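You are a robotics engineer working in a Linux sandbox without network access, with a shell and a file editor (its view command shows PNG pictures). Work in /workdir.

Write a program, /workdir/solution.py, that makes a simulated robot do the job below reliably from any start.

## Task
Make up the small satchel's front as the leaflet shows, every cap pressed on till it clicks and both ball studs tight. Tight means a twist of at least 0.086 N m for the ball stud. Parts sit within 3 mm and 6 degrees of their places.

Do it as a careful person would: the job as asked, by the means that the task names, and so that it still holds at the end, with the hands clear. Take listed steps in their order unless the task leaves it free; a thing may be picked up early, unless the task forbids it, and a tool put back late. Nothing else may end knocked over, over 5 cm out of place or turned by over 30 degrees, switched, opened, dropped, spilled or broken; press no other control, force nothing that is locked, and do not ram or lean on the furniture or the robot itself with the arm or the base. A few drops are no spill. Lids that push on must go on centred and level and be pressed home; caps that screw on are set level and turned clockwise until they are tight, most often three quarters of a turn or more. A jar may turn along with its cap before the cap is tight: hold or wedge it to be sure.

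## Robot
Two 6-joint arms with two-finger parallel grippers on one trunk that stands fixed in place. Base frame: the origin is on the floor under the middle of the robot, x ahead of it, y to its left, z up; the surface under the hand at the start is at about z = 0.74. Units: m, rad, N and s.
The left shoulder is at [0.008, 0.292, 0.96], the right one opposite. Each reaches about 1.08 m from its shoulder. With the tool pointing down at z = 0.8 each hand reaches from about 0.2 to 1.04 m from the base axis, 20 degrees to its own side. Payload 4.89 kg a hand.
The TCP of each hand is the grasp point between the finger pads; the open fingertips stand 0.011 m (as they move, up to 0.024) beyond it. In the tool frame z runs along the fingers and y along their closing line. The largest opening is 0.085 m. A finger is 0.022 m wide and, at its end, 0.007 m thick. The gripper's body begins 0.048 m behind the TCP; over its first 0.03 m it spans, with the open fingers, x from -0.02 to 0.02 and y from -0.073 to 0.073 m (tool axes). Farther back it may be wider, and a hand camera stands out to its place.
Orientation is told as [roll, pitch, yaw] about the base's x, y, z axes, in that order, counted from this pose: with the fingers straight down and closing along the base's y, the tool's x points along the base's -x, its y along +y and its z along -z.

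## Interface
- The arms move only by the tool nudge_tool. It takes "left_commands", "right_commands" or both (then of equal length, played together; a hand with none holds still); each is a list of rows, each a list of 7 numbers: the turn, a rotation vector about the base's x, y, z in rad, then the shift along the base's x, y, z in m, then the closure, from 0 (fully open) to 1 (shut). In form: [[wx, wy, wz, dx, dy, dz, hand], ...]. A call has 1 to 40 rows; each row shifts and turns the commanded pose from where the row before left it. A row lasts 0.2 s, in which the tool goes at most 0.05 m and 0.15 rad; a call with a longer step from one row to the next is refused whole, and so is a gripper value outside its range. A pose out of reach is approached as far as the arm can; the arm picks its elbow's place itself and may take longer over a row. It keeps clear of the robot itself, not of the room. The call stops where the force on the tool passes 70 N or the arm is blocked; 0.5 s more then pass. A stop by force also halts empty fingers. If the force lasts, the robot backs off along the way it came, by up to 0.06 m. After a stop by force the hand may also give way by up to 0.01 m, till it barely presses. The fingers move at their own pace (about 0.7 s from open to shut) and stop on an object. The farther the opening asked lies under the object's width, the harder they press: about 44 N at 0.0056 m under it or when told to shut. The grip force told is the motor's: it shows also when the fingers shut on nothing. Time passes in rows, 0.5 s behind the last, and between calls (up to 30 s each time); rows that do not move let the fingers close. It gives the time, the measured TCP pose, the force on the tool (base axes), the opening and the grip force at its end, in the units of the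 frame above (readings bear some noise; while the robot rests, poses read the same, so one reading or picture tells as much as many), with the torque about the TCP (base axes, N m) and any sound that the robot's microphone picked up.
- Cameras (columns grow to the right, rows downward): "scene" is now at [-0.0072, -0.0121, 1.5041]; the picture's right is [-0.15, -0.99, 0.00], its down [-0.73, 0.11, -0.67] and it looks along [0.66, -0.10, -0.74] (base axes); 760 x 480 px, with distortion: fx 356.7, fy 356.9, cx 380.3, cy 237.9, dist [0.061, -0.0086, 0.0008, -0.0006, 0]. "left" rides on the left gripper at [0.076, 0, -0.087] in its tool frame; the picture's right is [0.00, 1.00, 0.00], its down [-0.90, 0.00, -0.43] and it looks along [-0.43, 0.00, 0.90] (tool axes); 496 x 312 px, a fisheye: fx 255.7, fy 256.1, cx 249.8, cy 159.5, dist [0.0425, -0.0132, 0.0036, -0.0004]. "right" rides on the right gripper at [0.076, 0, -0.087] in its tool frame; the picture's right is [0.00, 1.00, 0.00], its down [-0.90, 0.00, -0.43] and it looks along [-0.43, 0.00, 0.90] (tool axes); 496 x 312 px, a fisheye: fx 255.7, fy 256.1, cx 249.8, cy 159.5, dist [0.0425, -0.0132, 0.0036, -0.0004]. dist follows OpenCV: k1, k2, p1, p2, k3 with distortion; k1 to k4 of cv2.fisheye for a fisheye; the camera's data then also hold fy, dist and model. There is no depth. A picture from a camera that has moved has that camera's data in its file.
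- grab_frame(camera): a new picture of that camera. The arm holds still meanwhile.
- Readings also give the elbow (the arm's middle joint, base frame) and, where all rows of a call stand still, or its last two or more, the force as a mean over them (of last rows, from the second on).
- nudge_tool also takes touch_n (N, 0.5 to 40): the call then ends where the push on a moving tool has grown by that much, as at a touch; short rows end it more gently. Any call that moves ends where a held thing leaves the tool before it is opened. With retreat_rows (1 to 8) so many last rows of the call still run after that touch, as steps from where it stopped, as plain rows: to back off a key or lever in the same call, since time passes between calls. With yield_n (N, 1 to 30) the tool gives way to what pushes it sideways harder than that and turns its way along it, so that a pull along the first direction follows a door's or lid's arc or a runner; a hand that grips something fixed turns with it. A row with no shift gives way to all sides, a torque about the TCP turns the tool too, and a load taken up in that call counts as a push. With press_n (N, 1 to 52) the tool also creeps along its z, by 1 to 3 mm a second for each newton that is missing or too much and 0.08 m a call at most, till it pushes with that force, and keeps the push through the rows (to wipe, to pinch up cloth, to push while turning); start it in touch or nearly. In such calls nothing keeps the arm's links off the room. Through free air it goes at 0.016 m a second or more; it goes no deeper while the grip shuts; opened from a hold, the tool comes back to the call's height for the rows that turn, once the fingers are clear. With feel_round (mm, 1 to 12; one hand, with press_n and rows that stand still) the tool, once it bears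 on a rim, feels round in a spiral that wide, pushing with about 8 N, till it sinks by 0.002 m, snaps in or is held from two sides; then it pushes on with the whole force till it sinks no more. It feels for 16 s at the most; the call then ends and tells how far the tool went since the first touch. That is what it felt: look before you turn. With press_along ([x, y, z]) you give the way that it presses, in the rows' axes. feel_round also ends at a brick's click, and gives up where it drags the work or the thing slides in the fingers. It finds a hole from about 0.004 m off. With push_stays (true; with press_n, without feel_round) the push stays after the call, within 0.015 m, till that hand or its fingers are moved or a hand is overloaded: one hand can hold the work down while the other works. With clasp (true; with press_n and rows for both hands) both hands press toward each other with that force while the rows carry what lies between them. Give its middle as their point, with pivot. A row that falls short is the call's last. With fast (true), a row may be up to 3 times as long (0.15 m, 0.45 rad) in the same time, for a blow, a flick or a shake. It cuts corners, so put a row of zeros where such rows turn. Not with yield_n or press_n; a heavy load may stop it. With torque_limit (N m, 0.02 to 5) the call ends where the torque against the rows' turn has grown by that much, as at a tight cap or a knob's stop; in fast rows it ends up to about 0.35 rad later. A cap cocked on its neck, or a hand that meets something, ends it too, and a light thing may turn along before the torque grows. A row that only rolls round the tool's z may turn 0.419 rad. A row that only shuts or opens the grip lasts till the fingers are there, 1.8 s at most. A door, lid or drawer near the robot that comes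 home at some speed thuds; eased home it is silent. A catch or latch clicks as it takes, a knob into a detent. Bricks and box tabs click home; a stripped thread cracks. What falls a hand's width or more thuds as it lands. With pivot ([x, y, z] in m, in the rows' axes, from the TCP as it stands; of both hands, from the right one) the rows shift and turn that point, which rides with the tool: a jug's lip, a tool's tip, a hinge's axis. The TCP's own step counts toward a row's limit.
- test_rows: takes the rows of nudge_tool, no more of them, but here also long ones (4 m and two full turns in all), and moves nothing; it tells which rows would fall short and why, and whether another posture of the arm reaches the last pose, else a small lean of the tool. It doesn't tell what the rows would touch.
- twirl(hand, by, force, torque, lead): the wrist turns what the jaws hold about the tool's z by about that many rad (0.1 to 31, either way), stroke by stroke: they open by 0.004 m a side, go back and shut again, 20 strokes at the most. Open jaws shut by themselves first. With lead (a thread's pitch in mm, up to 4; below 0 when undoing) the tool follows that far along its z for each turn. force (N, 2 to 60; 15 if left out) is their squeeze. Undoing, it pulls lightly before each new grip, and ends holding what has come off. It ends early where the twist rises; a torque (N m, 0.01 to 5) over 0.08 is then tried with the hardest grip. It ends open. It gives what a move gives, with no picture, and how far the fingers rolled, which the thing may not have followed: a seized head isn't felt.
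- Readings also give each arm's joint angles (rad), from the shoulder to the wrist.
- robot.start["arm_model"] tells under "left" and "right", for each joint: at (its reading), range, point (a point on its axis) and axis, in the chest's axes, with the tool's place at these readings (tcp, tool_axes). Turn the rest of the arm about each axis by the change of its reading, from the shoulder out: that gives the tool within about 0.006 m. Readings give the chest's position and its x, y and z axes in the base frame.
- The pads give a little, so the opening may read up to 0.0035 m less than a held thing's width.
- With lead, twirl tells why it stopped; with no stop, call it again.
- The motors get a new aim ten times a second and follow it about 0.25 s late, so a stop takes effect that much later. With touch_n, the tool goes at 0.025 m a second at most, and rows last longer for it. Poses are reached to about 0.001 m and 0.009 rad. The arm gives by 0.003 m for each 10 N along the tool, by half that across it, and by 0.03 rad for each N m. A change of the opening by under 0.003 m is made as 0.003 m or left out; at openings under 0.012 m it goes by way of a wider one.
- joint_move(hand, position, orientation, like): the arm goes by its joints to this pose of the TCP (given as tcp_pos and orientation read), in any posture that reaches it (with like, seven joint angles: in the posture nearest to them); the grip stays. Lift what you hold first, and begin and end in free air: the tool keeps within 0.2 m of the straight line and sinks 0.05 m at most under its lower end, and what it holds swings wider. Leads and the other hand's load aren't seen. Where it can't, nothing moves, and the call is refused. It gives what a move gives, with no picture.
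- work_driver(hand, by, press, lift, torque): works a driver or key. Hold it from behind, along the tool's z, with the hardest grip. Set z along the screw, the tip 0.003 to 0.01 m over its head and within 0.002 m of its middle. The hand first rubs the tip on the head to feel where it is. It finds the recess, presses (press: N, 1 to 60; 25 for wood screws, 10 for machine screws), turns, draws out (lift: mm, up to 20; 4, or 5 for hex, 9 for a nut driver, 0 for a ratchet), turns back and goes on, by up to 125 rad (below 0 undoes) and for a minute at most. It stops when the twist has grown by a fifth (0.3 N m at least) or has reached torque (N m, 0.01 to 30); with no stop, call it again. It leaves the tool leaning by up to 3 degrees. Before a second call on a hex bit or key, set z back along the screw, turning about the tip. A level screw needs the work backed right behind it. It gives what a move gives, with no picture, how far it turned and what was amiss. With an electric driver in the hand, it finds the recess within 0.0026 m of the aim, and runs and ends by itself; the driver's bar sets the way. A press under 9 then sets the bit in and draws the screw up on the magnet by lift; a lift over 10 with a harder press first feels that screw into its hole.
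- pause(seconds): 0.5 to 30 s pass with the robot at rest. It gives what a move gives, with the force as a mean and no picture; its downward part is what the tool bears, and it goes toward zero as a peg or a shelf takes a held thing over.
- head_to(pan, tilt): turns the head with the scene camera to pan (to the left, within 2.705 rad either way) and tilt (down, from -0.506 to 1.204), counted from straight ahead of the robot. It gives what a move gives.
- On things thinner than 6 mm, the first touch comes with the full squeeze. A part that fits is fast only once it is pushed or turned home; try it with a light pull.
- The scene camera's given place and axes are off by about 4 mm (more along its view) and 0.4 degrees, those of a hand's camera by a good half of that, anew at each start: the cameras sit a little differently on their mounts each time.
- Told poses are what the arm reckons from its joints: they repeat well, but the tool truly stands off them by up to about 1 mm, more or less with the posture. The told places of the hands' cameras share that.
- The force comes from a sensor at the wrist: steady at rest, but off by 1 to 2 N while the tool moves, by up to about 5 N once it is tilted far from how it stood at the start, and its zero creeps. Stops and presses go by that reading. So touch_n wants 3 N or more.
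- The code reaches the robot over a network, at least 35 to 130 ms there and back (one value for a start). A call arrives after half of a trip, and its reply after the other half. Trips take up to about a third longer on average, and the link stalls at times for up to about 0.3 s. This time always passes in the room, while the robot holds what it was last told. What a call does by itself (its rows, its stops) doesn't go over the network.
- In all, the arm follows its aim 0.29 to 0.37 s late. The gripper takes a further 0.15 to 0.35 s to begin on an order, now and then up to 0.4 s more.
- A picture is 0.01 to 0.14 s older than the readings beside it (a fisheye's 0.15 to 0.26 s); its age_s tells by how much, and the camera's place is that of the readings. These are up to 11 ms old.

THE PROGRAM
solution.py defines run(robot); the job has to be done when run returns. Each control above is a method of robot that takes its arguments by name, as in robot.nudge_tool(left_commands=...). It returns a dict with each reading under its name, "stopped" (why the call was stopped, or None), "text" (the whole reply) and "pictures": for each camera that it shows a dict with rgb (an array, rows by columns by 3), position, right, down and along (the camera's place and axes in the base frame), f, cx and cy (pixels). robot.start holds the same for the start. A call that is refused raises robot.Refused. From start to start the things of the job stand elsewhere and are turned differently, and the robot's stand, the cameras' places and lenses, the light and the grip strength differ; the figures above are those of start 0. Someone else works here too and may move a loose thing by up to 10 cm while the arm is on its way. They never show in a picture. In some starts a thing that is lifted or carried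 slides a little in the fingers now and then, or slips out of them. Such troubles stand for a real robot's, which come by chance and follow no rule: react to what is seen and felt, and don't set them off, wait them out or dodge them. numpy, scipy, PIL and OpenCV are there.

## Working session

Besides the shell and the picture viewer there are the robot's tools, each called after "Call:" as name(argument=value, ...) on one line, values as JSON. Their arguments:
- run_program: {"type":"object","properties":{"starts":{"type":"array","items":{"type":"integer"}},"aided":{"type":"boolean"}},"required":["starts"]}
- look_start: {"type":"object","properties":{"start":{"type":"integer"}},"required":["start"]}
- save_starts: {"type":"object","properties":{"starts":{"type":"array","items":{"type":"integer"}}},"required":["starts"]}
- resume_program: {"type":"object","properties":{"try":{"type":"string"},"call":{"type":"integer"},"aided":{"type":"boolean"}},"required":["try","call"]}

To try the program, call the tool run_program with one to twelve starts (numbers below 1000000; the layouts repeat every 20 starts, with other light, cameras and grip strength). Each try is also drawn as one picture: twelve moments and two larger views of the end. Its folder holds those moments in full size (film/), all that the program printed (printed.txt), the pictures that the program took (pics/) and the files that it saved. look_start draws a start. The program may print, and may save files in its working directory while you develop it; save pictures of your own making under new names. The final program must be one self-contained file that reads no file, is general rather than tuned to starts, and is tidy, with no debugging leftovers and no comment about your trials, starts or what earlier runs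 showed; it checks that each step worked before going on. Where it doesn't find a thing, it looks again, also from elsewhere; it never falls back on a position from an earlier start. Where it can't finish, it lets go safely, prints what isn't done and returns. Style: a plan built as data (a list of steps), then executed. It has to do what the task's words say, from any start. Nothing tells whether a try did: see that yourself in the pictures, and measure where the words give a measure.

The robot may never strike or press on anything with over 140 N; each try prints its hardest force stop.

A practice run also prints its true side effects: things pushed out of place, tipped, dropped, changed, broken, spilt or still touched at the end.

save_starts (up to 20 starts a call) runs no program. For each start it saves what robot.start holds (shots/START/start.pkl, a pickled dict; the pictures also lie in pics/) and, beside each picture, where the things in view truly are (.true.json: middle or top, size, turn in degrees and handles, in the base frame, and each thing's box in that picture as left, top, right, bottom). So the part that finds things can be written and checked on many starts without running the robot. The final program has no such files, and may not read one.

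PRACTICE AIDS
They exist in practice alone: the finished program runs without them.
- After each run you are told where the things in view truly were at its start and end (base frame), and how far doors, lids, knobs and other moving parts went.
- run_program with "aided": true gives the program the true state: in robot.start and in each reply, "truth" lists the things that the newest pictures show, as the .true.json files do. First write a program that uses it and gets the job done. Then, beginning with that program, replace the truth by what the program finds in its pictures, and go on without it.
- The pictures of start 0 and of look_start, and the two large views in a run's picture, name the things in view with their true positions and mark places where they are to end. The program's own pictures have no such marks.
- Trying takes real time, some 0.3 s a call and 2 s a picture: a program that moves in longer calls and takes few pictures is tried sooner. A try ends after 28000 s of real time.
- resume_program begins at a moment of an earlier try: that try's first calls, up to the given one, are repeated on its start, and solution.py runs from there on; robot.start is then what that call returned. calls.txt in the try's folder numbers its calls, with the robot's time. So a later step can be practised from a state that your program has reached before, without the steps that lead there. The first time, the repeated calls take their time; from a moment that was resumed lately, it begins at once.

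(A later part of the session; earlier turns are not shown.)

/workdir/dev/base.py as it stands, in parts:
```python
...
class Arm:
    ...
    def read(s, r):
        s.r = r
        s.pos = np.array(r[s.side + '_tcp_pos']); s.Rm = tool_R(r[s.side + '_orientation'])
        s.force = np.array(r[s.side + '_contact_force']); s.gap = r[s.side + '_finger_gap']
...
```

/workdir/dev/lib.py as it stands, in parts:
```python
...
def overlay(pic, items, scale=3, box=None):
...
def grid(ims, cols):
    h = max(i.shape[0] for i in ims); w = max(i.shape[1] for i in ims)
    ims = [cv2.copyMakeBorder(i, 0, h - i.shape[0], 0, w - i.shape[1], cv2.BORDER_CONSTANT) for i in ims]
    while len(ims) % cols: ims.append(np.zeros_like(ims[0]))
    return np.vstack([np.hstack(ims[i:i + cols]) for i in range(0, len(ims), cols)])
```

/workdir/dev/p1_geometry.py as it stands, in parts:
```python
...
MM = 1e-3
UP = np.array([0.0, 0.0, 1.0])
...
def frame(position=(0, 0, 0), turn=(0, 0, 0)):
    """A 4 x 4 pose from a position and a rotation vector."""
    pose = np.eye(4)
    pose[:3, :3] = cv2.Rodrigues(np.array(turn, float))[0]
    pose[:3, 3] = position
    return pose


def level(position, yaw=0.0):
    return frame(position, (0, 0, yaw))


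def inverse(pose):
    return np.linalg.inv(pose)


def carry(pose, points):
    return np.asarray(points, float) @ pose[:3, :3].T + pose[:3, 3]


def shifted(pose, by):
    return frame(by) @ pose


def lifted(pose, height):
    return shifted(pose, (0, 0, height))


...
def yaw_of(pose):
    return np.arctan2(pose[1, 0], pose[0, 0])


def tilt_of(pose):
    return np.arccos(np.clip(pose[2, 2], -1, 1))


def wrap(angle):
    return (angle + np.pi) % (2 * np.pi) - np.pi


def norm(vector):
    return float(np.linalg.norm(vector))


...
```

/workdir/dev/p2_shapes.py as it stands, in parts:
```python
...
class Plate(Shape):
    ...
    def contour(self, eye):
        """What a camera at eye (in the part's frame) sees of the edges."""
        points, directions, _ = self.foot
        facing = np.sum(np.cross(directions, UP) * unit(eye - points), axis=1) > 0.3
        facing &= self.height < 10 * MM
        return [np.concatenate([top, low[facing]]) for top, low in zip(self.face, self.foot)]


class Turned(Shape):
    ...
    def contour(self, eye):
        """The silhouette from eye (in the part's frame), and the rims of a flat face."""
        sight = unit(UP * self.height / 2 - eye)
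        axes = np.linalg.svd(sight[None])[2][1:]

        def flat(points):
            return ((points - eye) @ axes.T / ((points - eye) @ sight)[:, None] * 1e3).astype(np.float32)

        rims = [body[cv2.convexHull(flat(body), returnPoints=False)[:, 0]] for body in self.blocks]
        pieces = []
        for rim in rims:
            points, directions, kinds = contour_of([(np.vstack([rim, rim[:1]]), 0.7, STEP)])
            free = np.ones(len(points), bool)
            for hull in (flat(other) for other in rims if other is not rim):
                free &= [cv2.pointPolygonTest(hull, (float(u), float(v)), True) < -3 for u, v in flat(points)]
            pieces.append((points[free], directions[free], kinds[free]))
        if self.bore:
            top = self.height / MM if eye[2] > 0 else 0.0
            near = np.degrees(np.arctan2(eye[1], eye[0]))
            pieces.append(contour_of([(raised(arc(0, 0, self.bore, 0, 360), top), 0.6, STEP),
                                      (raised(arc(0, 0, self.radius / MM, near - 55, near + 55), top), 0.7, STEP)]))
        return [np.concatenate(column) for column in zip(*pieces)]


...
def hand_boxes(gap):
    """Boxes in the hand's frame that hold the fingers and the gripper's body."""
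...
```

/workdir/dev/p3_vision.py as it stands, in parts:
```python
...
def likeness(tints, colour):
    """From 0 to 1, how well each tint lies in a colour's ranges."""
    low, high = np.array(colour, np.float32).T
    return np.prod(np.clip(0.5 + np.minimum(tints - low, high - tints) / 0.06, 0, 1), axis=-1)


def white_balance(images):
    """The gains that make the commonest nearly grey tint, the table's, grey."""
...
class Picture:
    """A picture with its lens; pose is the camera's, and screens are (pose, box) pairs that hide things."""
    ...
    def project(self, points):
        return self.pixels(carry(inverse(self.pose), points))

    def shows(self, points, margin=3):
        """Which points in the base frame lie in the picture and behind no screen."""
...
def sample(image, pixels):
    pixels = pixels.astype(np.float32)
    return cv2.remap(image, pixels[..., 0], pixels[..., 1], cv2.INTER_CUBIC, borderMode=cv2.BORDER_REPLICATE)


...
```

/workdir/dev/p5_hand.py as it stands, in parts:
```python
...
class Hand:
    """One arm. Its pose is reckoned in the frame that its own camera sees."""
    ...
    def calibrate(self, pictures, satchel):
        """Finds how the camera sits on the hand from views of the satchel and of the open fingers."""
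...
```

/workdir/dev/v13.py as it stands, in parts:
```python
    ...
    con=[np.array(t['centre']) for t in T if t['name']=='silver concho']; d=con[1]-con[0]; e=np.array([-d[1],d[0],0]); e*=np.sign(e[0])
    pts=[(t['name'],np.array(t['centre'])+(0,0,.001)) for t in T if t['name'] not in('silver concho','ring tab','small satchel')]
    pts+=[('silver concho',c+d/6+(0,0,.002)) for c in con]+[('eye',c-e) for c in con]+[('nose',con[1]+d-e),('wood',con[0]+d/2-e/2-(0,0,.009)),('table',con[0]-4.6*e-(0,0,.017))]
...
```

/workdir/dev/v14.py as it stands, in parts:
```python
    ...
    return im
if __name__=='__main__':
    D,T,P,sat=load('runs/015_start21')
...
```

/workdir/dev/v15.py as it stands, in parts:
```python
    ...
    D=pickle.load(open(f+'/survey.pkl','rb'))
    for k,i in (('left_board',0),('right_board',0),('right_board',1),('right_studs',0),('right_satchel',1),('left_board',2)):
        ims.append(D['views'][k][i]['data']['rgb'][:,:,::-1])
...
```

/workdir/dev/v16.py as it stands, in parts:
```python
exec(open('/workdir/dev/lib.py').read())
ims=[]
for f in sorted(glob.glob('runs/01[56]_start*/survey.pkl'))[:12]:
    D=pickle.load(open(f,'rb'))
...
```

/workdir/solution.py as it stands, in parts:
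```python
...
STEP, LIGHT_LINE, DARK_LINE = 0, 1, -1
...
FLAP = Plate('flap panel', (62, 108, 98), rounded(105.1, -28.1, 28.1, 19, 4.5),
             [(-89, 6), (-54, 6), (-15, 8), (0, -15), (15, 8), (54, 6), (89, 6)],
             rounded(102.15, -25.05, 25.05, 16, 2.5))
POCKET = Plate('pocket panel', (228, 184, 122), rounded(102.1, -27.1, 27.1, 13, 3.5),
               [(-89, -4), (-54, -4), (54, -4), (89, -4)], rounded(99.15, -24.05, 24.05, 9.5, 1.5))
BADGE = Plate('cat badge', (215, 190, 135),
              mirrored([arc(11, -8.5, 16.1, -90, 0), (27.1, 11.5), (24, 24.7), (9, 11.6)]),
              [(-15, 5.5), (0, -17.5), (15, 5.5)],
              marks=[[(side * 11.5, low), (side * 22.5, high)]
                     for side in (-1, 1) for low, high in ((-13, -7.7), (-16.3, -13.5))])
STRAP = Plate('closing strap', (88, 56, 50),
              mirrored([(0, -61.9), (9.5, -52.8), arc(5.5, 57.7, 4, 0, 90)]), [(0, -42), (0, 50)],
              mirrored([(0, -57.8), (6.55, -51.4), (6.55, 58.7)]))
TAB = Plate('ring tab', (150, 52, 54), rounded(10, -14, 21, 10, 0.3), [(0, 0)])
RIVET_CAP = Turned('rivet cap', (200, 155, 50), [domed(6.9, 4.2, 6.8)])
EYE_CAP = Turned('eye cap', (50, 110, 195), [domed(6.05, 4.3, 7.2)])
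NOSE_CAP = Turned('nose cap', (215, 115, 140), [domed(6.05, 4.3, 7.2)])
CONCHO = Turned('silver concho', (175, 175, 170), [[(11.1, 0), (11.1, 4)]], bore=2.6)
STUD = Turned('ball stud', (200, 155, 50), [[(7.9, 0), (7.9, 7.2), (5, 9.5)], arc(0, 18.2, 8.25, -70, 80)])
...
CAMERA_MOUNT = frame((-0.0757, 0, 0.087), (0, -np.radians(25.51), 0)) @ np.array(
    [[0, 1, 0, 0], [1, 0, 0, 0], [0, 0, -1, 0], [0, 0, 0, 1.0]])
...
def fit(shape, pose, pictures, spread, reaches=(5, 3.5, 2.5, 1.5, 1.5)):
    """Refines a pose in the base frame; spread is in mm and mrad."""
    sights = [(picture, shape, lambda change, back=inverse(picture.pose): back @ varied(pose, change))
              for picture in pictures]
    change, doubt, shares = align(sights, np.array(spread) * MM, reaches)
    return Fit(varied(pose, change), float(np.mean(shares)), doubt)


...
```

View /workdir/pics/t.png

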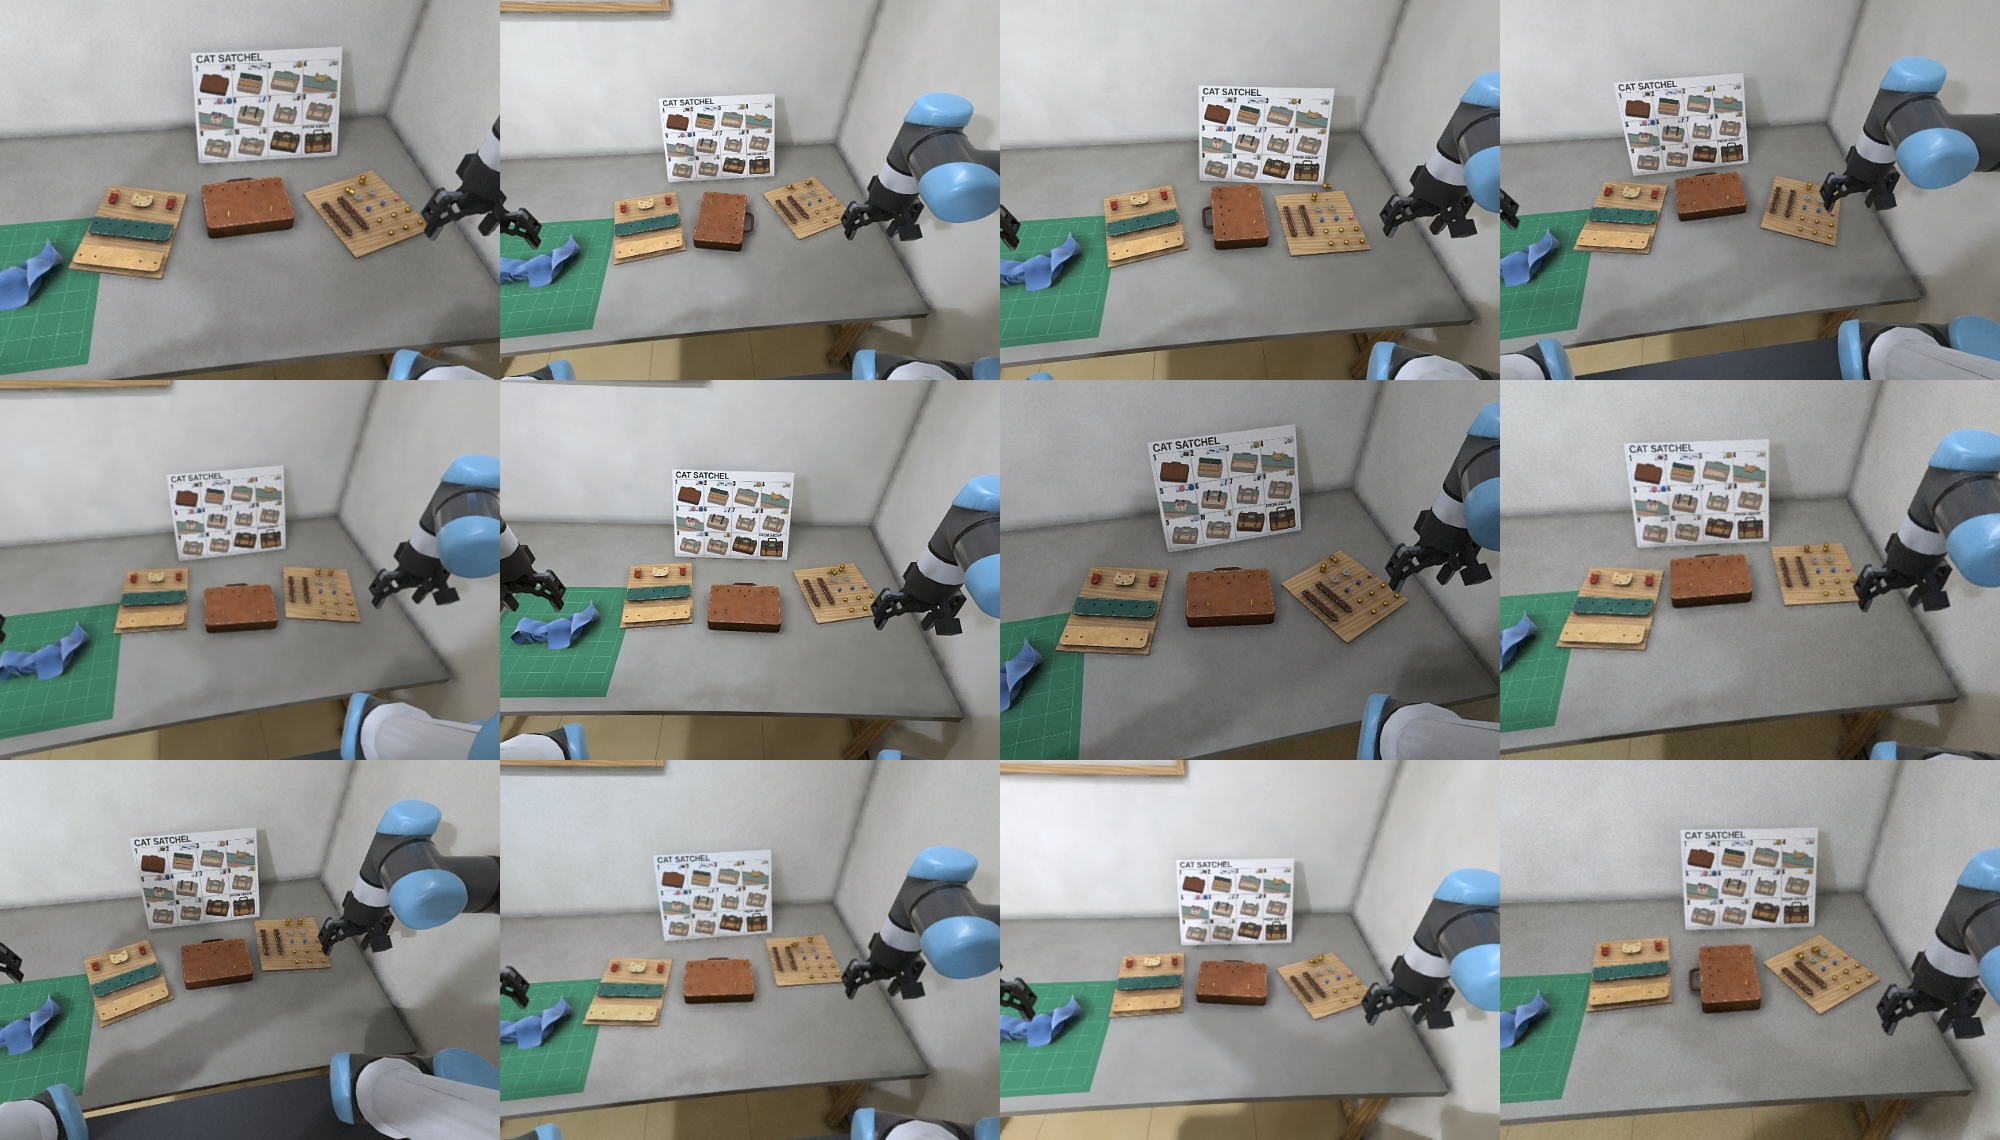

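```bash
cd /workdir; cat > dev/p4_find.py <<'E'


# ---------------------------------------------------------------- finding things

@dataclass(eq=False)
class Thing:
    shape: Shape
    pose: np.ndarray
    score: float = 1.0

    @property
    def middle(self):
        return carry(self.pose, self.shape.box.mean(0))

    def overlaps(self, other):
        """Whether the two would have to share their room."""
        for one, two in ((self, other), (other, self)):
            points = carry(inverse(two.pose) @ one.pose, one.shape.spots[0][1])
            low, high = two.shape.box + np.array([[1.5, 1.5, -1], [-1.5, -1.5, 1]]) * MM
            if np.mean(np.all((points > low) & (points < high), axis=1)) > 0.3:
                return True
        return False


def colour_match(shape, pose, pictures):
    """From 0 to 1, how well the pictures show the shape's colours where this pose puts them."""
    matches = []
    for colour, spots in shape.spots:
        points = carry(pose, spots)
        values = np.concatenate([likeness(sample(picture.tint, picture.project(points)[None])[0], colour)
                                 [picture.shows(points)] for picture in pictures])
        matches.append(values.mean() if len(values) else 0.0)
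    return matches[0] * np.mean(matches) ** 0.5


def judged(shape, pose, pictures, spread, reaches=(5, 3.5, 2.5, 1.5, 1.5)):
    """Fits a shape near a pose, and scores it by its edges and its colours."""
    pictures = [picture for picture in pictures if picture.shows(carry(pose, shape.spots[0][1])).mean() > 0.3]
    if not pictures:
        return Thing(shape, pose, 0.0)
    result = fit(shape, pose, pictures, spread, reaches)
    return Thing(shape, result.pose, result.share * colour_match(shape, result.pose, pictures))


class TopView:
    """What some pictures show of level planes, as maps whose rows run along x and columns along y."""

    def __init__(self, pictures, centre, half_size, cell=1.5 * MM):
        self.pictures, self.cell, self.cache = pictures, cell, {}
        self.counts = 4 * np.ceil(np.broadcast_to(half_size, 2) / cell / 2).astype(int)
        self.corner = np.array(centre[:2]) - cell * (self.counts - 1) / 2

    def places(self, cells):
        return self.corner + self.cell * np.asarray(cells)

    def layers(self, height):
        """Each picture's weights and tints at this height, and their mean edges as doubled angles."""
        height = round(height / 0.003) * 0.003
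        if height not in self.cache:
            coarse = self.places(np.moveaxis(np.indices(self.counts // 4), 0, -1) * 4 + 1.5)
            points = np.dstack([coarse, np.full(coarse.shape[:2], height)])
            size = tuple(self.counts[::-1].tolist())
            weights, tints, edges = [], [], []
            for picture in self.pictures:
                pixels = cv2.resize(picture.project(points), size)
                weights.append(cv2.resize(picture.shows(points, 6).astype(np.float32), size))
                tints.append(sample(picture.tint, pixels))
                lab = sample(picture.lab, pixels)
                by_x, by_y = cv2.Sobel(lab, -1, 0, 1) / 4, cv2.Sobel(lab, -1, 1, 0) / 4
                edge = np.dstack([np.sum(by_x ** 2 - by_y ** 2, -1), np.sum(2 * by_x * by_y, -1)])
                edges.append(edge / (np.sum(by_x ** 2 + by_y ** 2, -1)[..., None] + 60))
            weights = np.array(weights) / np.maximum(np.sum(weights, 0), 1)
            self.cache[height] = weights, np.array(tints), np.sum(weights[..., None] * edges, 0)
        return self.cache[height]

    def coloured(self, colour, height):
        weights, tints, _ = self.layers(height)
        return np.sum(weights * likeness(tints, colour), 0)

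    def guesses(self, shape, rest, floor, count):
        """The likeliest poses of a shape that lies like this on this floor, with their worth."""
        points, directions, kinds = shape.contour(carry(inverse(rest), UP))
        points, directions = carry(rest, points[kinds == STEP]), directions[kinds == STEP] @ rest[:3, :3].T
        colour, spots = shape.spots[0][0], carry(rest, shape.spots[0][1])
        height = floor + np.median(points[:, 2])
        tinted = self.coloured(colour, height)
        radius = int(np.linalg.norm(points[:, :2], axis=1).max() / self.cell) + 2
        features = np.dstack([self.layers(height)[2], tinted]).astype(np.float32)
        features = np.pad(cv2.GaussianBlur(features, (0, 0), 0.8), [(radius, radius)] * 2 + [(0, 0)])
        is_round = isinstance(shape, Turned) and tilt_of(rest) < 0.1
        yaws = np.linspace(0, 2 * np.pi, 1 if is_round else 12 + 2 * radius, endpoint=False)
        best, best_yaw = np.zeros(tinted.shape), np.zeros(tinted.shape)
        for yaw in yaws:
            template = np.zeros((2 * radius + 1, 2 * radius + 1, 3), np.float32)
            doubled = 2 * (np.arctan2(directions[:, 1], directions[:, 0]) + yaw + np.pi / 2)
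            for channel, at, values in ((0, points, np.cos(doubled)), (1, points, np.sin(doubled)), (2, spots, 1)):
                rows, columns = np.round(carry(level((0, 0, 0), yaw), at)[:, :2] / self.cell).astype(int).T + radius
                np.add.at(template, (rows, columns, channel), values / len(at) / 2)
            worth = cv2.matchTemplate(features, template, cv2.TM_CCORR)
            best_yaw[worth > best] = yaw
            best = np.maximum(best, worth)
        peaks = np.argwhere((best == cv2.dilate(best, np.ones((9, 9)))) & (best > 0.5))
        peaks = sorted(map(tuple, peaks), key=lambda cell: -best[cell])[:count]
        return [(best[cell], level((*self.places(cell), floor), best_yaw[cell]) @ rest) for cell in peaks]

    def find(self, shape, floors, count):
        """Things of this shape that lie on these floors, best first; some may be the same thing."""
        things = []
        for rest in shape.rests:
            guesses = [guess for floor in floors for guess in self.guesses(shape, rest, floor, count + 3)]
            is_round = isinstance(shape, Turned) and tilt_of(rest) < 0.1
            for _, pose in sorted(guesses, key=lambda guess: -guess[0])[:2 * count + 4]:
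                middle = carry(pose, shape.box.mean(0))
                flipped = level(middle, np.pi) @ shifted(pose, -middle)
                things += [judged(shape, start, self.pictures, [3, 3, 2, 0, 0, 0 if is_round else 80])
                           for start in ([pose] if is_round else [pose, flipped])]
        return sorted(things, key=lambda thing: -thing.score)
E
cat > dev/t1.py <<'E'
exec(open('/workdir/dev/lib.py').read())
SH={s.name:s for s in (FLAP,POCKET,BADGE,STRAP,TAB,RIVET_CAP,EYE_CAP,NOSE_CAP,CONCHO,STUD)}
def load(f):
    D=pickle.load(open(f+'/survey.pkl','rb')); T=D['truth']; T=T['things'] if isinstance(T,dict) else T
    t=[t for t in T if t['name']=='small satchel'][0]
    sat=level((*t['centre'][:2],0.782),np.radians(t['yaw']))@frame((0,-0.017,0))
    P={}
    for side in('left','right'):
        h=Hand.__new__(Hand); g=white_balance([v['data']['rgb'] for v in D['views'][side+'_satchel']])
        for k,vs in D['views'].items():
            if k.startswith(side):
                P[k]=[]
                for v in vs:
                    p=Picture(v['data'],g); p.hand=p.pose@inverse(CAMERA_MOUNT); p.screens=[(p.hand,b) for b in hand_boxes(v['gap'])]; P[k].append(p)
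        s=h.calibrate(P[side+'_satchel'],sat)
        for k in P:
            if k.startswith(side):
                for p in P[k]:
                    p.hand=lifted(p.hand,FACE-s.pose[2,3]); p.pose=p.hand@h.mount; p.screens=[(p.hand,b) for b in hand_boxes(0.085)]
    P['scene']=[Picture(D['scene'],white_balance([D['scene']['rgb']]))]
    return D,T,P,sat
if __name__=='__main__':
  for f in sys.argv[1:]:
    D,T,P,sat=load(f); print(f)
    for k,shapes in (('left_board',((FLAP,1),(POCKET,1),(BADGE,1),(TAB,2))),('right_board',((STRAP,2),(RIVET_CAP,6),(EYE_CAP,2),(NOSE_CAP,1),(CONCHO,2),(STUD,2)))):
        view=TopView(P[k],P[k][0].hand[:3,3],0.22)
        for s,n in shapes:
            t0=time.time(); found=view.find(s,(s.stand,BOARD,TABLE),n); kept=[]
            for t in found:
                if not any(t.overlaps(o) for o in kept): kept.append(t)
            out=[]
            for t in kept[:n+2]:
                d=min([norm(t.middle-x['centre']) for x in T if x['name']==s.name]+[.099])
                out.append('%.2f/%.0f%s z%.1f'%(t.score,d*1e3,'L' if tilt_of(t.pose)>1 else '',t.pose[2,3]*1e3))
            riv=[t.score for t in found if t.overlaps(kept[0]) and abs(wrap(yaw_of(t.pose)-yaw_of(kept[0].pose)))>2] if kept else []
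            print('  %-14s %.1fs'%(s.name,time.time()-t0),' | '.join(out),' flip %.2f'%max(riv+[0]))
E
python3 dev/t1.py runs/015_start20 runs/015_start22
```

```text
runs/015_start20
  flap panel     44.3s 0.63/1 z761.0  flip 0.45
  pocket panel   42.3s 0.35/1 z761.5 | 0.10/99 z746.0  flip 0.26
  cat badge      24.2s 0.58/2 z759.8 | 0.17/10 z751.7  flip 0.19
  ring tab       16.5s 0.69/7 z759.1 | 0.64/8 z759.4 | 0.30/8 z753.7  flip 0.36
  closing strap  23.9s 0.51/1 z760.5 | 0.47/1 z760.7  flip 0.44
  rivet cap      1.7s 0.49/2 z754.3 | 0.42/46 z755.2 | 0.40/1 z754.8 | 0.39/2 z755.1 | 0.38/2 z753.6 | 0.37/44 z754.2 | 0.29/11 z744.4 | 0.26/13 z743.0  flip 0.00
  eye cap        0.8s 0.90/99 z755.0 | 0.88/99 z754.9  flip 0.00
  nose cap       0.6s 0.65/99 z754.1 | 0.37/99 z745.7  flip 0.00
  silver concho  1.1s 0.62/2 z754.7 | 0.60/2 z755.2 | 0.11/99 z747.8 | 0.11/99 z754.7  flip 0.00
numpy/_core/fromnumeric.py:3860: RuntimeWarning: Mean of empty slice.
  return _methods._mean(a, axis=axis, dtype=dtype,
numpy/_core/_methods.py:144: RuntimeWarning: invalid value encountered in scalar divide
  ret = ret.dtype.type(ret / rcount)
Traceback (most recent call last):
  File "/workdir/dev/t1.py", line 28, in <module>
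    t0=time.time(); found=view.find(s,(s.stand,BOARD,TABLE),n); kept=[]
                          ~~~~~~~~~^^^^^^^^^^^^^^^^^^^^^^^^^^^
  File "/workdir/dev/p4_find.py", line 110, in find
    guesses = [guess for floor in floors for guess in self.guesses(shape, rest, floor, count + 3)]
                                                      ~~~~~~~~~~~~^^^^^^^^^^^^^^^^^^^^^^^^^^^^^^^
  File "/workdir/dev/p4_find.py", line 86, in guesses
    tinted = self.coloured(colour, height)
  File "/workdir/dev/p4_find.py", line 77, in coloured
    weights, tints, _ = self.layers(height)
                        ~~~~~~~~~~~^^^^^^^^
  File "/workdir/dev/p4_find.py", line 58, in layers
    height = round(height / 0.003) * 0.003
             ~~~~~^^^^^^^^^^^^^^^^
ValueError: cannot convert float NaN to integer
```

```bash
cd /workdir; python3 - <<'E'
s=open('/workdir/dev/p2_shapes.py').read()
s=s.replace('''            return ((points - eye) @ axes.T / ((points - eye) @ sight)[:, None] * 1e3).astype(np.float32)
''','''            return ((points - eye) @ axes.T * norm(eye) / ((points - eye) @ sight)[:, None] / MM).astype(np.float32)
''').replace("True) < -3 for u, v","True) < -0.4 for u, v")
open('/workdir/dev/p2_shapes.py','w').write(s)
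s=open('/workdir/dev/p4_find.py').read()
a=s.index('    def guesses'); b=s.index('    def find(')
s=s[:a]+'''    def guesses(self, shape, rest, floor, count):
        """The likeliest poses of a shape that lies like this on this floor, with their worth."""
        points, directions, kinds = shape.contour(carry(inverse(rest), 0.2 * UP))
        chosen = np.flatnonzero(kinds == STEP)[::max(1, np.sum(kinds == STEP) // 60)]
        points, directions = carry(rest, points[chosen]), directions[chosen] @ rest[:3, :3].T
        colour, spots = shape.spots[0]
        spots = carry(rest, spots[::max(1, len(spots) // 25)])
        height = floor + np.median(points[:, 2])
        tinted = self.coloured(colour, height).astype(np.float32)
        radius = int(np.linalg.norm(points[:, :2], axis=1).max() / self.cell) + 2
        edges, tints = (np.pad(cv2.GaussianBlur(layer, (0, 0), 0.8), radius).ravel()
                        for layer in (self.layers(height)[2][..., 0], tinted))
        slants = np.pad(cv2.GaussianBlur(self.layers(height)[2][..., 1], (0, 0), 0.8), radius).ravel()
        cells = np.argwhere(cv2.blur(tinted, (5, 5)) > 0.3)
        cells = cells[cells.sum(1) % 2 == 0] if radius > 30 else cells
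        strides = np.array([tinted.shape[1] + 2 * radius, 1])
        starts = ((cells + radius) @ strides)[:, None]
        yaws = [0.0] if is_round(shape, rest) else np.linspace(0, np.pi * (1 + isinstance(shape, Turned)), 12 + radius)
        worths = []
        for yaw in yaws:
            on_edges, on_spots = (starts + np.round(carry(level((0, 0, 0), yaw), at)[:, :2] / self.cell).astype(int) @ strides
                                  for at in (points, spots))
            doubled = 2 * (np.arctan2(directions[:, 1], directions[:, 0]) + yaw + np.pi / 2).astype(np.float32)
            outline = (edges[on_edges] @ np.cos(doubled) + slants[on_edges] @ np.sin(doubled)) / len(points)
            worths.append((outline + tints[on_spots].mean(1)) / 2)
        worths, guesses = np.array(worths), []
        best = worths.max(0)
        while len(guesses) < count and len(best) and best.max() > 0.45:
            peak = np.argmax(best)
            pose = level((*self.places(cells[peak]), floor), yaws[np.argmax(worths[:, peak])]) @ rest
            guesses.append((best[peak], pose))
            best[np.linalg.norm(cells - cells[peak], axis=1) < 6] = 0
        return guesses

'''+s[b:]
s=s.replace('''            is_round = isinstance(shape, Turned) and tilt_of(rest) < 0.1
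            for _, pose''','''            for _, pose''').replace("0 if is_round else 80","0 if is_round(shape, rest) else 80").replace("[pose] if is_round else","[pose] if is_round(shape, rest) else")
a=s.index('    def overlaps'); b=s.index('def colour_match')
s=s[:a]+'''    def repeats(self, other, pictures):
        """Whether this is only another reading of what the pictures show of the other."""
        if self.shape.spots[0][0] != other.shape.spots[0][0]:
            return False
        shares = []
        for picture in pictures:
            hulls = [cv2.convexHull(picture.project(carry(thing.pose, np.vstack(thing.shape.blocks))).astype(np.float32))
                     for thing in (self, other)]
            shares.append(cv2.intersectConvexConvex(*hulls)[0] / max(1, min(map(cv2.contourArea, hulls))))
        return np.mean(shares) > 0.4


def is_round(shape, pose):
    """Whether the shape looks the same however it is turned about the vertical."""
    return isinstance(shape, Turned) and abs(pose[2, 2]) > 0.9


'''+s[b:]
open('/workdir/dev/p4_find.py','w').write(s)
s=open('/workdir/dev/t1.py').read()
s=s.replace("t.overlaps(o)","t.repeats(o,P[k])").replace("t.overlaps(kept[0])","t.repeats(kept[0],P[k])")
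open('/workdir/dev/t1.py','w').write(s)
E
export OMP_NUM_THREADS=1 OPENBLAS_NUM_THREADS=1; python3 dev/t1.py runs/015_start20 runs/015_start22
```

```text
runs/015_start20
  flap panel     4.1s 0.63/1 z761.0  flip 0.45
  pocket panel   4.9s 0.35/1 z761.4  flip 0.26
  cat badge      2.0s 0.19/11 z760.9  flip 0.14
  ring tab       1.6s 0.69/7 z759.1 | 0.64/8 z759.3  flip 0.36
  closing strap  3.8s 0.51/1 z760.5 | 0.47/1 z760.7  flip 0.45
  rivet cap      2.0s 0.49/2 z754.3 | 0.42/46 z755.2 | 0.40/1 z754.8 | 0.39/2 z755.1 | 0.38/2 z753.6 | 0.37/44 z754.2  flip 0.00
  eye cap        0.4s 0.90/99 z755.0 | 0.88/99 z754.9  flip 0.00
  nose cap       0.2s 0.65/99 z754.1  flip 0.00
  silver concho  1.6s 0.62/2 z754.7 | 0.60/2 z755.2 | 0.11/99 z747.8  flip 0.00
  ball stud      4.2s 0.55/3L z755.0 | 0.50/14L z756.5 | 0.26/99 z738.7 | 0.21/99 z739.3  flip 0.18
runs/015_start22
  flap panel     3.8s 0.56/0 z761.2  flip 0.39
  pocket panel   3.1s 0.31/1 z761.4  flip 0.22
  cat badge      1.3s 0.21/6 z758.6  flip 0.20
  ring tab       1.2s 0.66/7 z758.1 | 0.64/8 z759.1  flip 0.32
  closing strap  2.1s 0.62/2 z761.0 | 0.55/6 z760.7  flip 0.56
  rivet cap      1.1s 0.72/3 z756.4 | 0.70/2 z755.7 | 0.70/4 z752.1 | 0.67/44 z755.4 | 0.66/45 z755.3 | 0.61/3 z756.2  flip 0.00
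  eye cap        0.4s 0.90/99 z756.0 | 0.88/99 z755.3  flip 0.00
  nose cap       0.2s 0.71/99 z755.3  flip 0.00
  silver concho  1.1s 0.64/2 z755.2 | 0.60/2 z755.2 | 0.40/99 z747.9 | 0.27/99 z754.5  flip 0.00
  ball stud      3.7s 0.51/3L z748.0 | 0.47/12L z757.3 | 0.30/99 z736.4 | 0.28/99 z737.1  flip 0.49
```

```bash
cd /workdir; python3 - <<'E'
s=open('/workdir/dev/p4_find.py').read()
s=s.replace("np.linspace(0, np.pi * (1 + isinstance(shape, Turned)), 12 + radius)","np.linspace(0, np.pi * (1 + (radius < 30)), 12 + radius)")
open('/workdir/dev/p4_find.py','w').write(s)
E
cat > dev/t2.py <<'E'
exec(open('/workdir/dev/t1.py').read().split("if __name__")[0])
ims=[]
for f in sys.argv[1:]:
    D,T,P,sat=load(f); print(f)
    for k,shapes in (('left_board',((POCKET,1),(BADGE,1))),('right_board',((RIVET_CAP,2),(STUD,2))),('right_studs',((STUD,2),))):
        view=TopView(P[k],P[k][0].hand[:3,3],0.22)
        for s,n in shapes:
            found=view.find(s,(s.stand,BOARD,TABLE),n)
            for t in found[:6 if s is STUD else 1]:
                d=min([norm(t.middle-x['centre']) for x in T if x['name']==s.name]+[.099])
                c=colour_match(s,t.pose,P[k])
                print('  %s %s score %.2f colour %.2f share %.2f off %.0f tilt %.0f z %.1f'%(k,s.name,t.score,c,t.score/(c+1e-9),d*1e3,np.degrees(tilt_of(t.pose)),t.pose[2,3]*1e3))
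            for p in P[k][:2]: ims.append(overlay(p,[(s,t.pose) for t in found[:2 if s is STUD else 1]],4,(120,75)))
cv2.imwrite('pics/t.png',grid(ims,4))
E
export OMP_NUM_THREADS=1 OPENBLAS_NUM_THREADS=1; python3 dev/t2.py runs/015_start20 runs/015_start22
```

```text
runs/015_start20
  left_board pocket panel score 0.35 colour 1.00 share 0.35 off 1 tilt 0 z 761.4
  left_board cat badge score 0.58 colour 0.90 share 0.64 off 2 tilt 0 z 759.8
  right_board rivet cap score 0.49 colour 1.00 share 0.49 off 2 tilt 0 z 754.3
  right_board ball stud score 0.55 colour 0.90 share 0.62 off 3 tilt 90 z 755.0
  right_board ball stud score 0.55 colour 0.89 share 0.62 off 2 tilt 90 z 755.4
  right_board ball stud score 0.50 colour 0.97 share 0.52 off 14 tilt 90 z 756.5
  right_board ball stud score 0.50 colour 0.98 share 0.51 off 12 tilt 90 z 757.6
  right_board ball stud score 0.50 colour 0.97 share 0.51 off 12 tilt 90 z 757.6
  right_board ball stud score 0.46 colour 0.96 share 0.48 off 14 tilt 90 z 755.8
  right_studs ball stud score 0.51 colour 0.85 share 0.60 off 2 tilt 90 z 755.5
  right_studs ball stud score 0.51 colour 0.85 share 0.60 off 2 tilt 90 z 755.6
  right_studs ball stud score 0.32 colour 0.71 share 0.45 off 2 tilt 90 z 755.6
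  right_studs ball stud score 0.30 colour 0.91 share 0.33 off 12 tilt 90 z 757.3
  right_studs ball stud score 0.29 colour 0.92 share 0.31 off 12 tilt 90 z 757.5
  right_studs ball stud score 0.29 colour 0.86 share 0.33 off 13 tilt 90 z 756.8
runs/015_start22
  left_board pocket panel score 0.31 colour 1.00 share 0.31 off 1 tilt 0 z 761.4
  left_board cat badge score 0.60 colour 0.99 share 0.60 off 2 tilt 0 z 759.7
  right_board rivet cap score 0.72 colour 0.90 share 0.81 off 3 tilt 0 z 756.4
  right_board ball stud score 0.51 colour 0.91 share 0.56 off 3 tilt 90 z 748.0
  right_board ball stud score 0.49 colour 0.96 share 0.52 off 4 tilt 90 z 748.8
  right_board ball stud score 0.48 colour 0.96 share 0.50 off 4 tilt 90 z 747.3
  right_board ball stud score 0.48 colour 0.92 share 0.52 off 4 tilt 90 z 751.3
  right_board ball stud score 0.47 colour 0.94 share 0.50 off 12 tilt 90 z 757.3
  right_board ball stud score 0.46 colour 0.96 share 0.48 off 6 tilt 90 z 752.8
  right_studs ball stud score 0.64 colour 0.84 share 0.77 off 2 tilt 0 z 755.8
  right_studs ball stud score 0.58 colour 0.99 share 0.58 off 2 tilt 90 z 748.8
  right_studs ball stud score 0.52 colour 0.99 share 0.52 off 3 tilt 90 z 751.0
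  right_studs ball stud score 0.48 colour 0.95 share 0.50 off 7 tilt 90 z 743.9
  right_studs ball stud score 0.44 colour 1.00 share 0.44 off 6 tilt 90 z 748.7
  right_studs ball stud score 0.44 colour 1.00 share 0.44 off 6 tilt 90 z 748.4
```

View /workdir/pics/t.png

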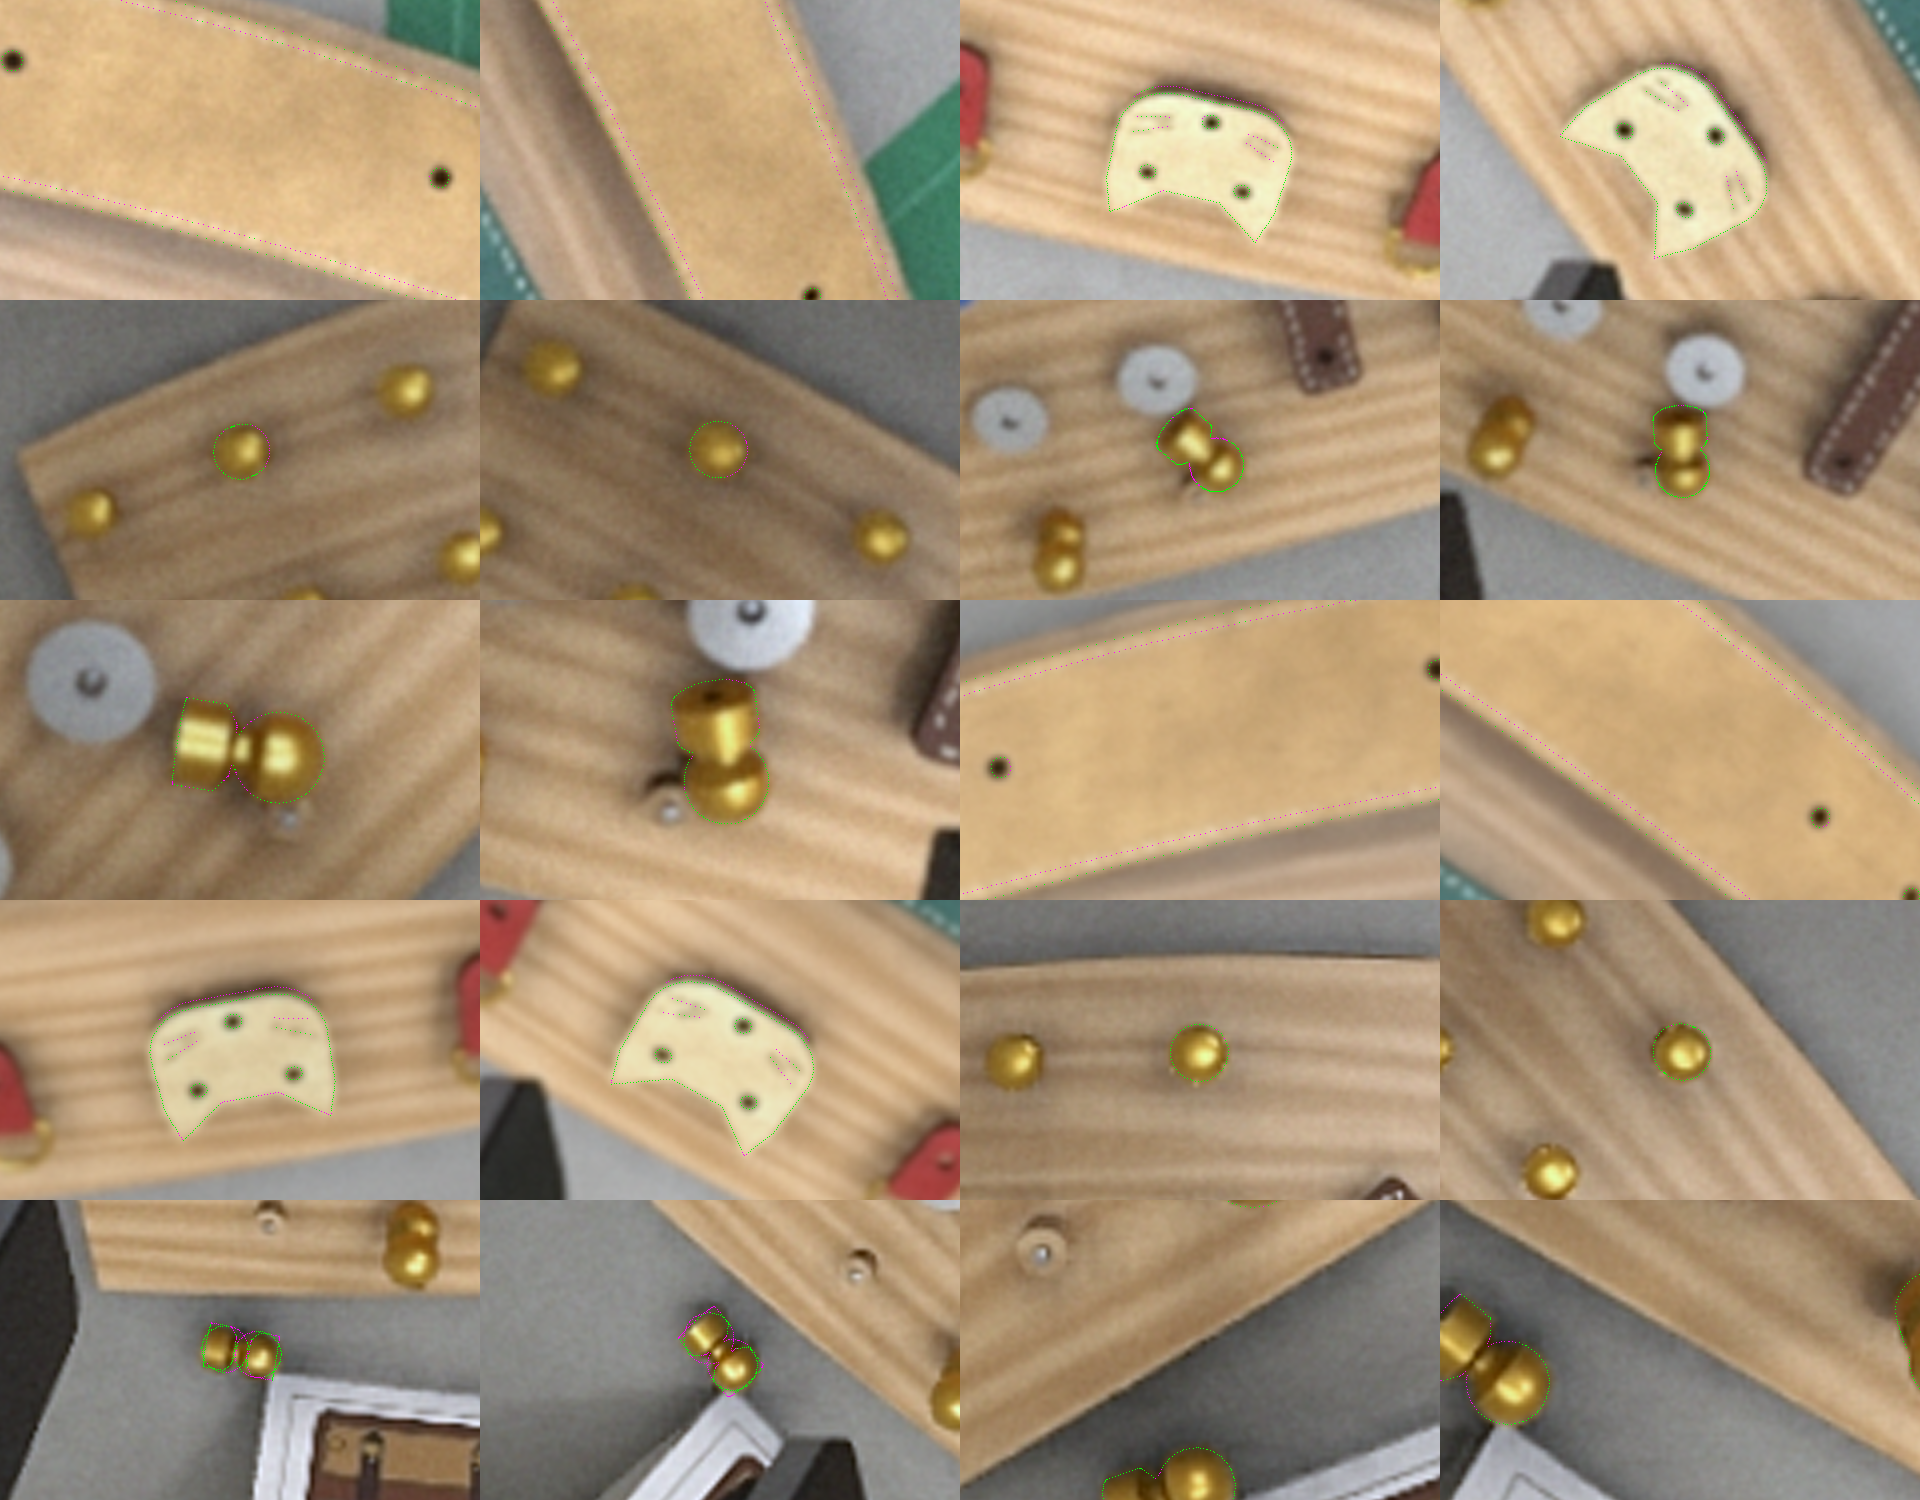

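```bash
cd /workdir; cat > dev/v17.py <<'E'
exec(open('/workdir/dev/lib.py').read())
ims=[]
def box_edges(lo,hi):
    c=np.array([[x,y,z] for x in (lo[0],hi[0]) for y in (lo[1],hi[1]) for z in (lo[2],hi[2])])
    return [(c[i],c[j]) for i in range(8) for j in range(i) if bin(i^j).count('1')==1]
for s,side in ((0,'right'),(2,'right'),(5,'right'),(7,'right'),(9,'left'),(13,'right')):
    S=pickle.load(open(f'shots/{s}/start.pkl','rb')); p=Picture(S['pictures']['scene'])
    H=frame(S[side+'_tcp_pos'],Rotation.from_euler('xyz',S[side+'_orientation']).as_rotvec())
    k=6; im=cv2.resize((p.rgb[:,:,::-1]**0.6*255).astype(np.uint8),None,fx=k,fy=k,interpolation=cv2.INTER_CUBIC)
    for M,lo,hi,col in ((H@CAMERA_MOUNT,(-.02,-.015,-.025),(.02,.015,0),(0,255,0)),(H,(-.022,-.075,.046),(.022,.075,.12),(0,0,255))):
        for a,b in box_edges(lo,hi):
            u=((p.project(carry(M,[a,b]))+.5)*k).astype(int); cv2.line(im,tuple(u[0].tolist()),tuple(u[1].tolist()),col,1)
    c=p.project(carry(H,(-.03,0,.07)))*k
    ims.append(cv2.getRectSubPix(im,(600,600),tuple(map(float,c))))
cv2.imwrite('pics/t.png',grid(ims,3))
E
python3 dev/v17.py
```

```text
(no output)
```

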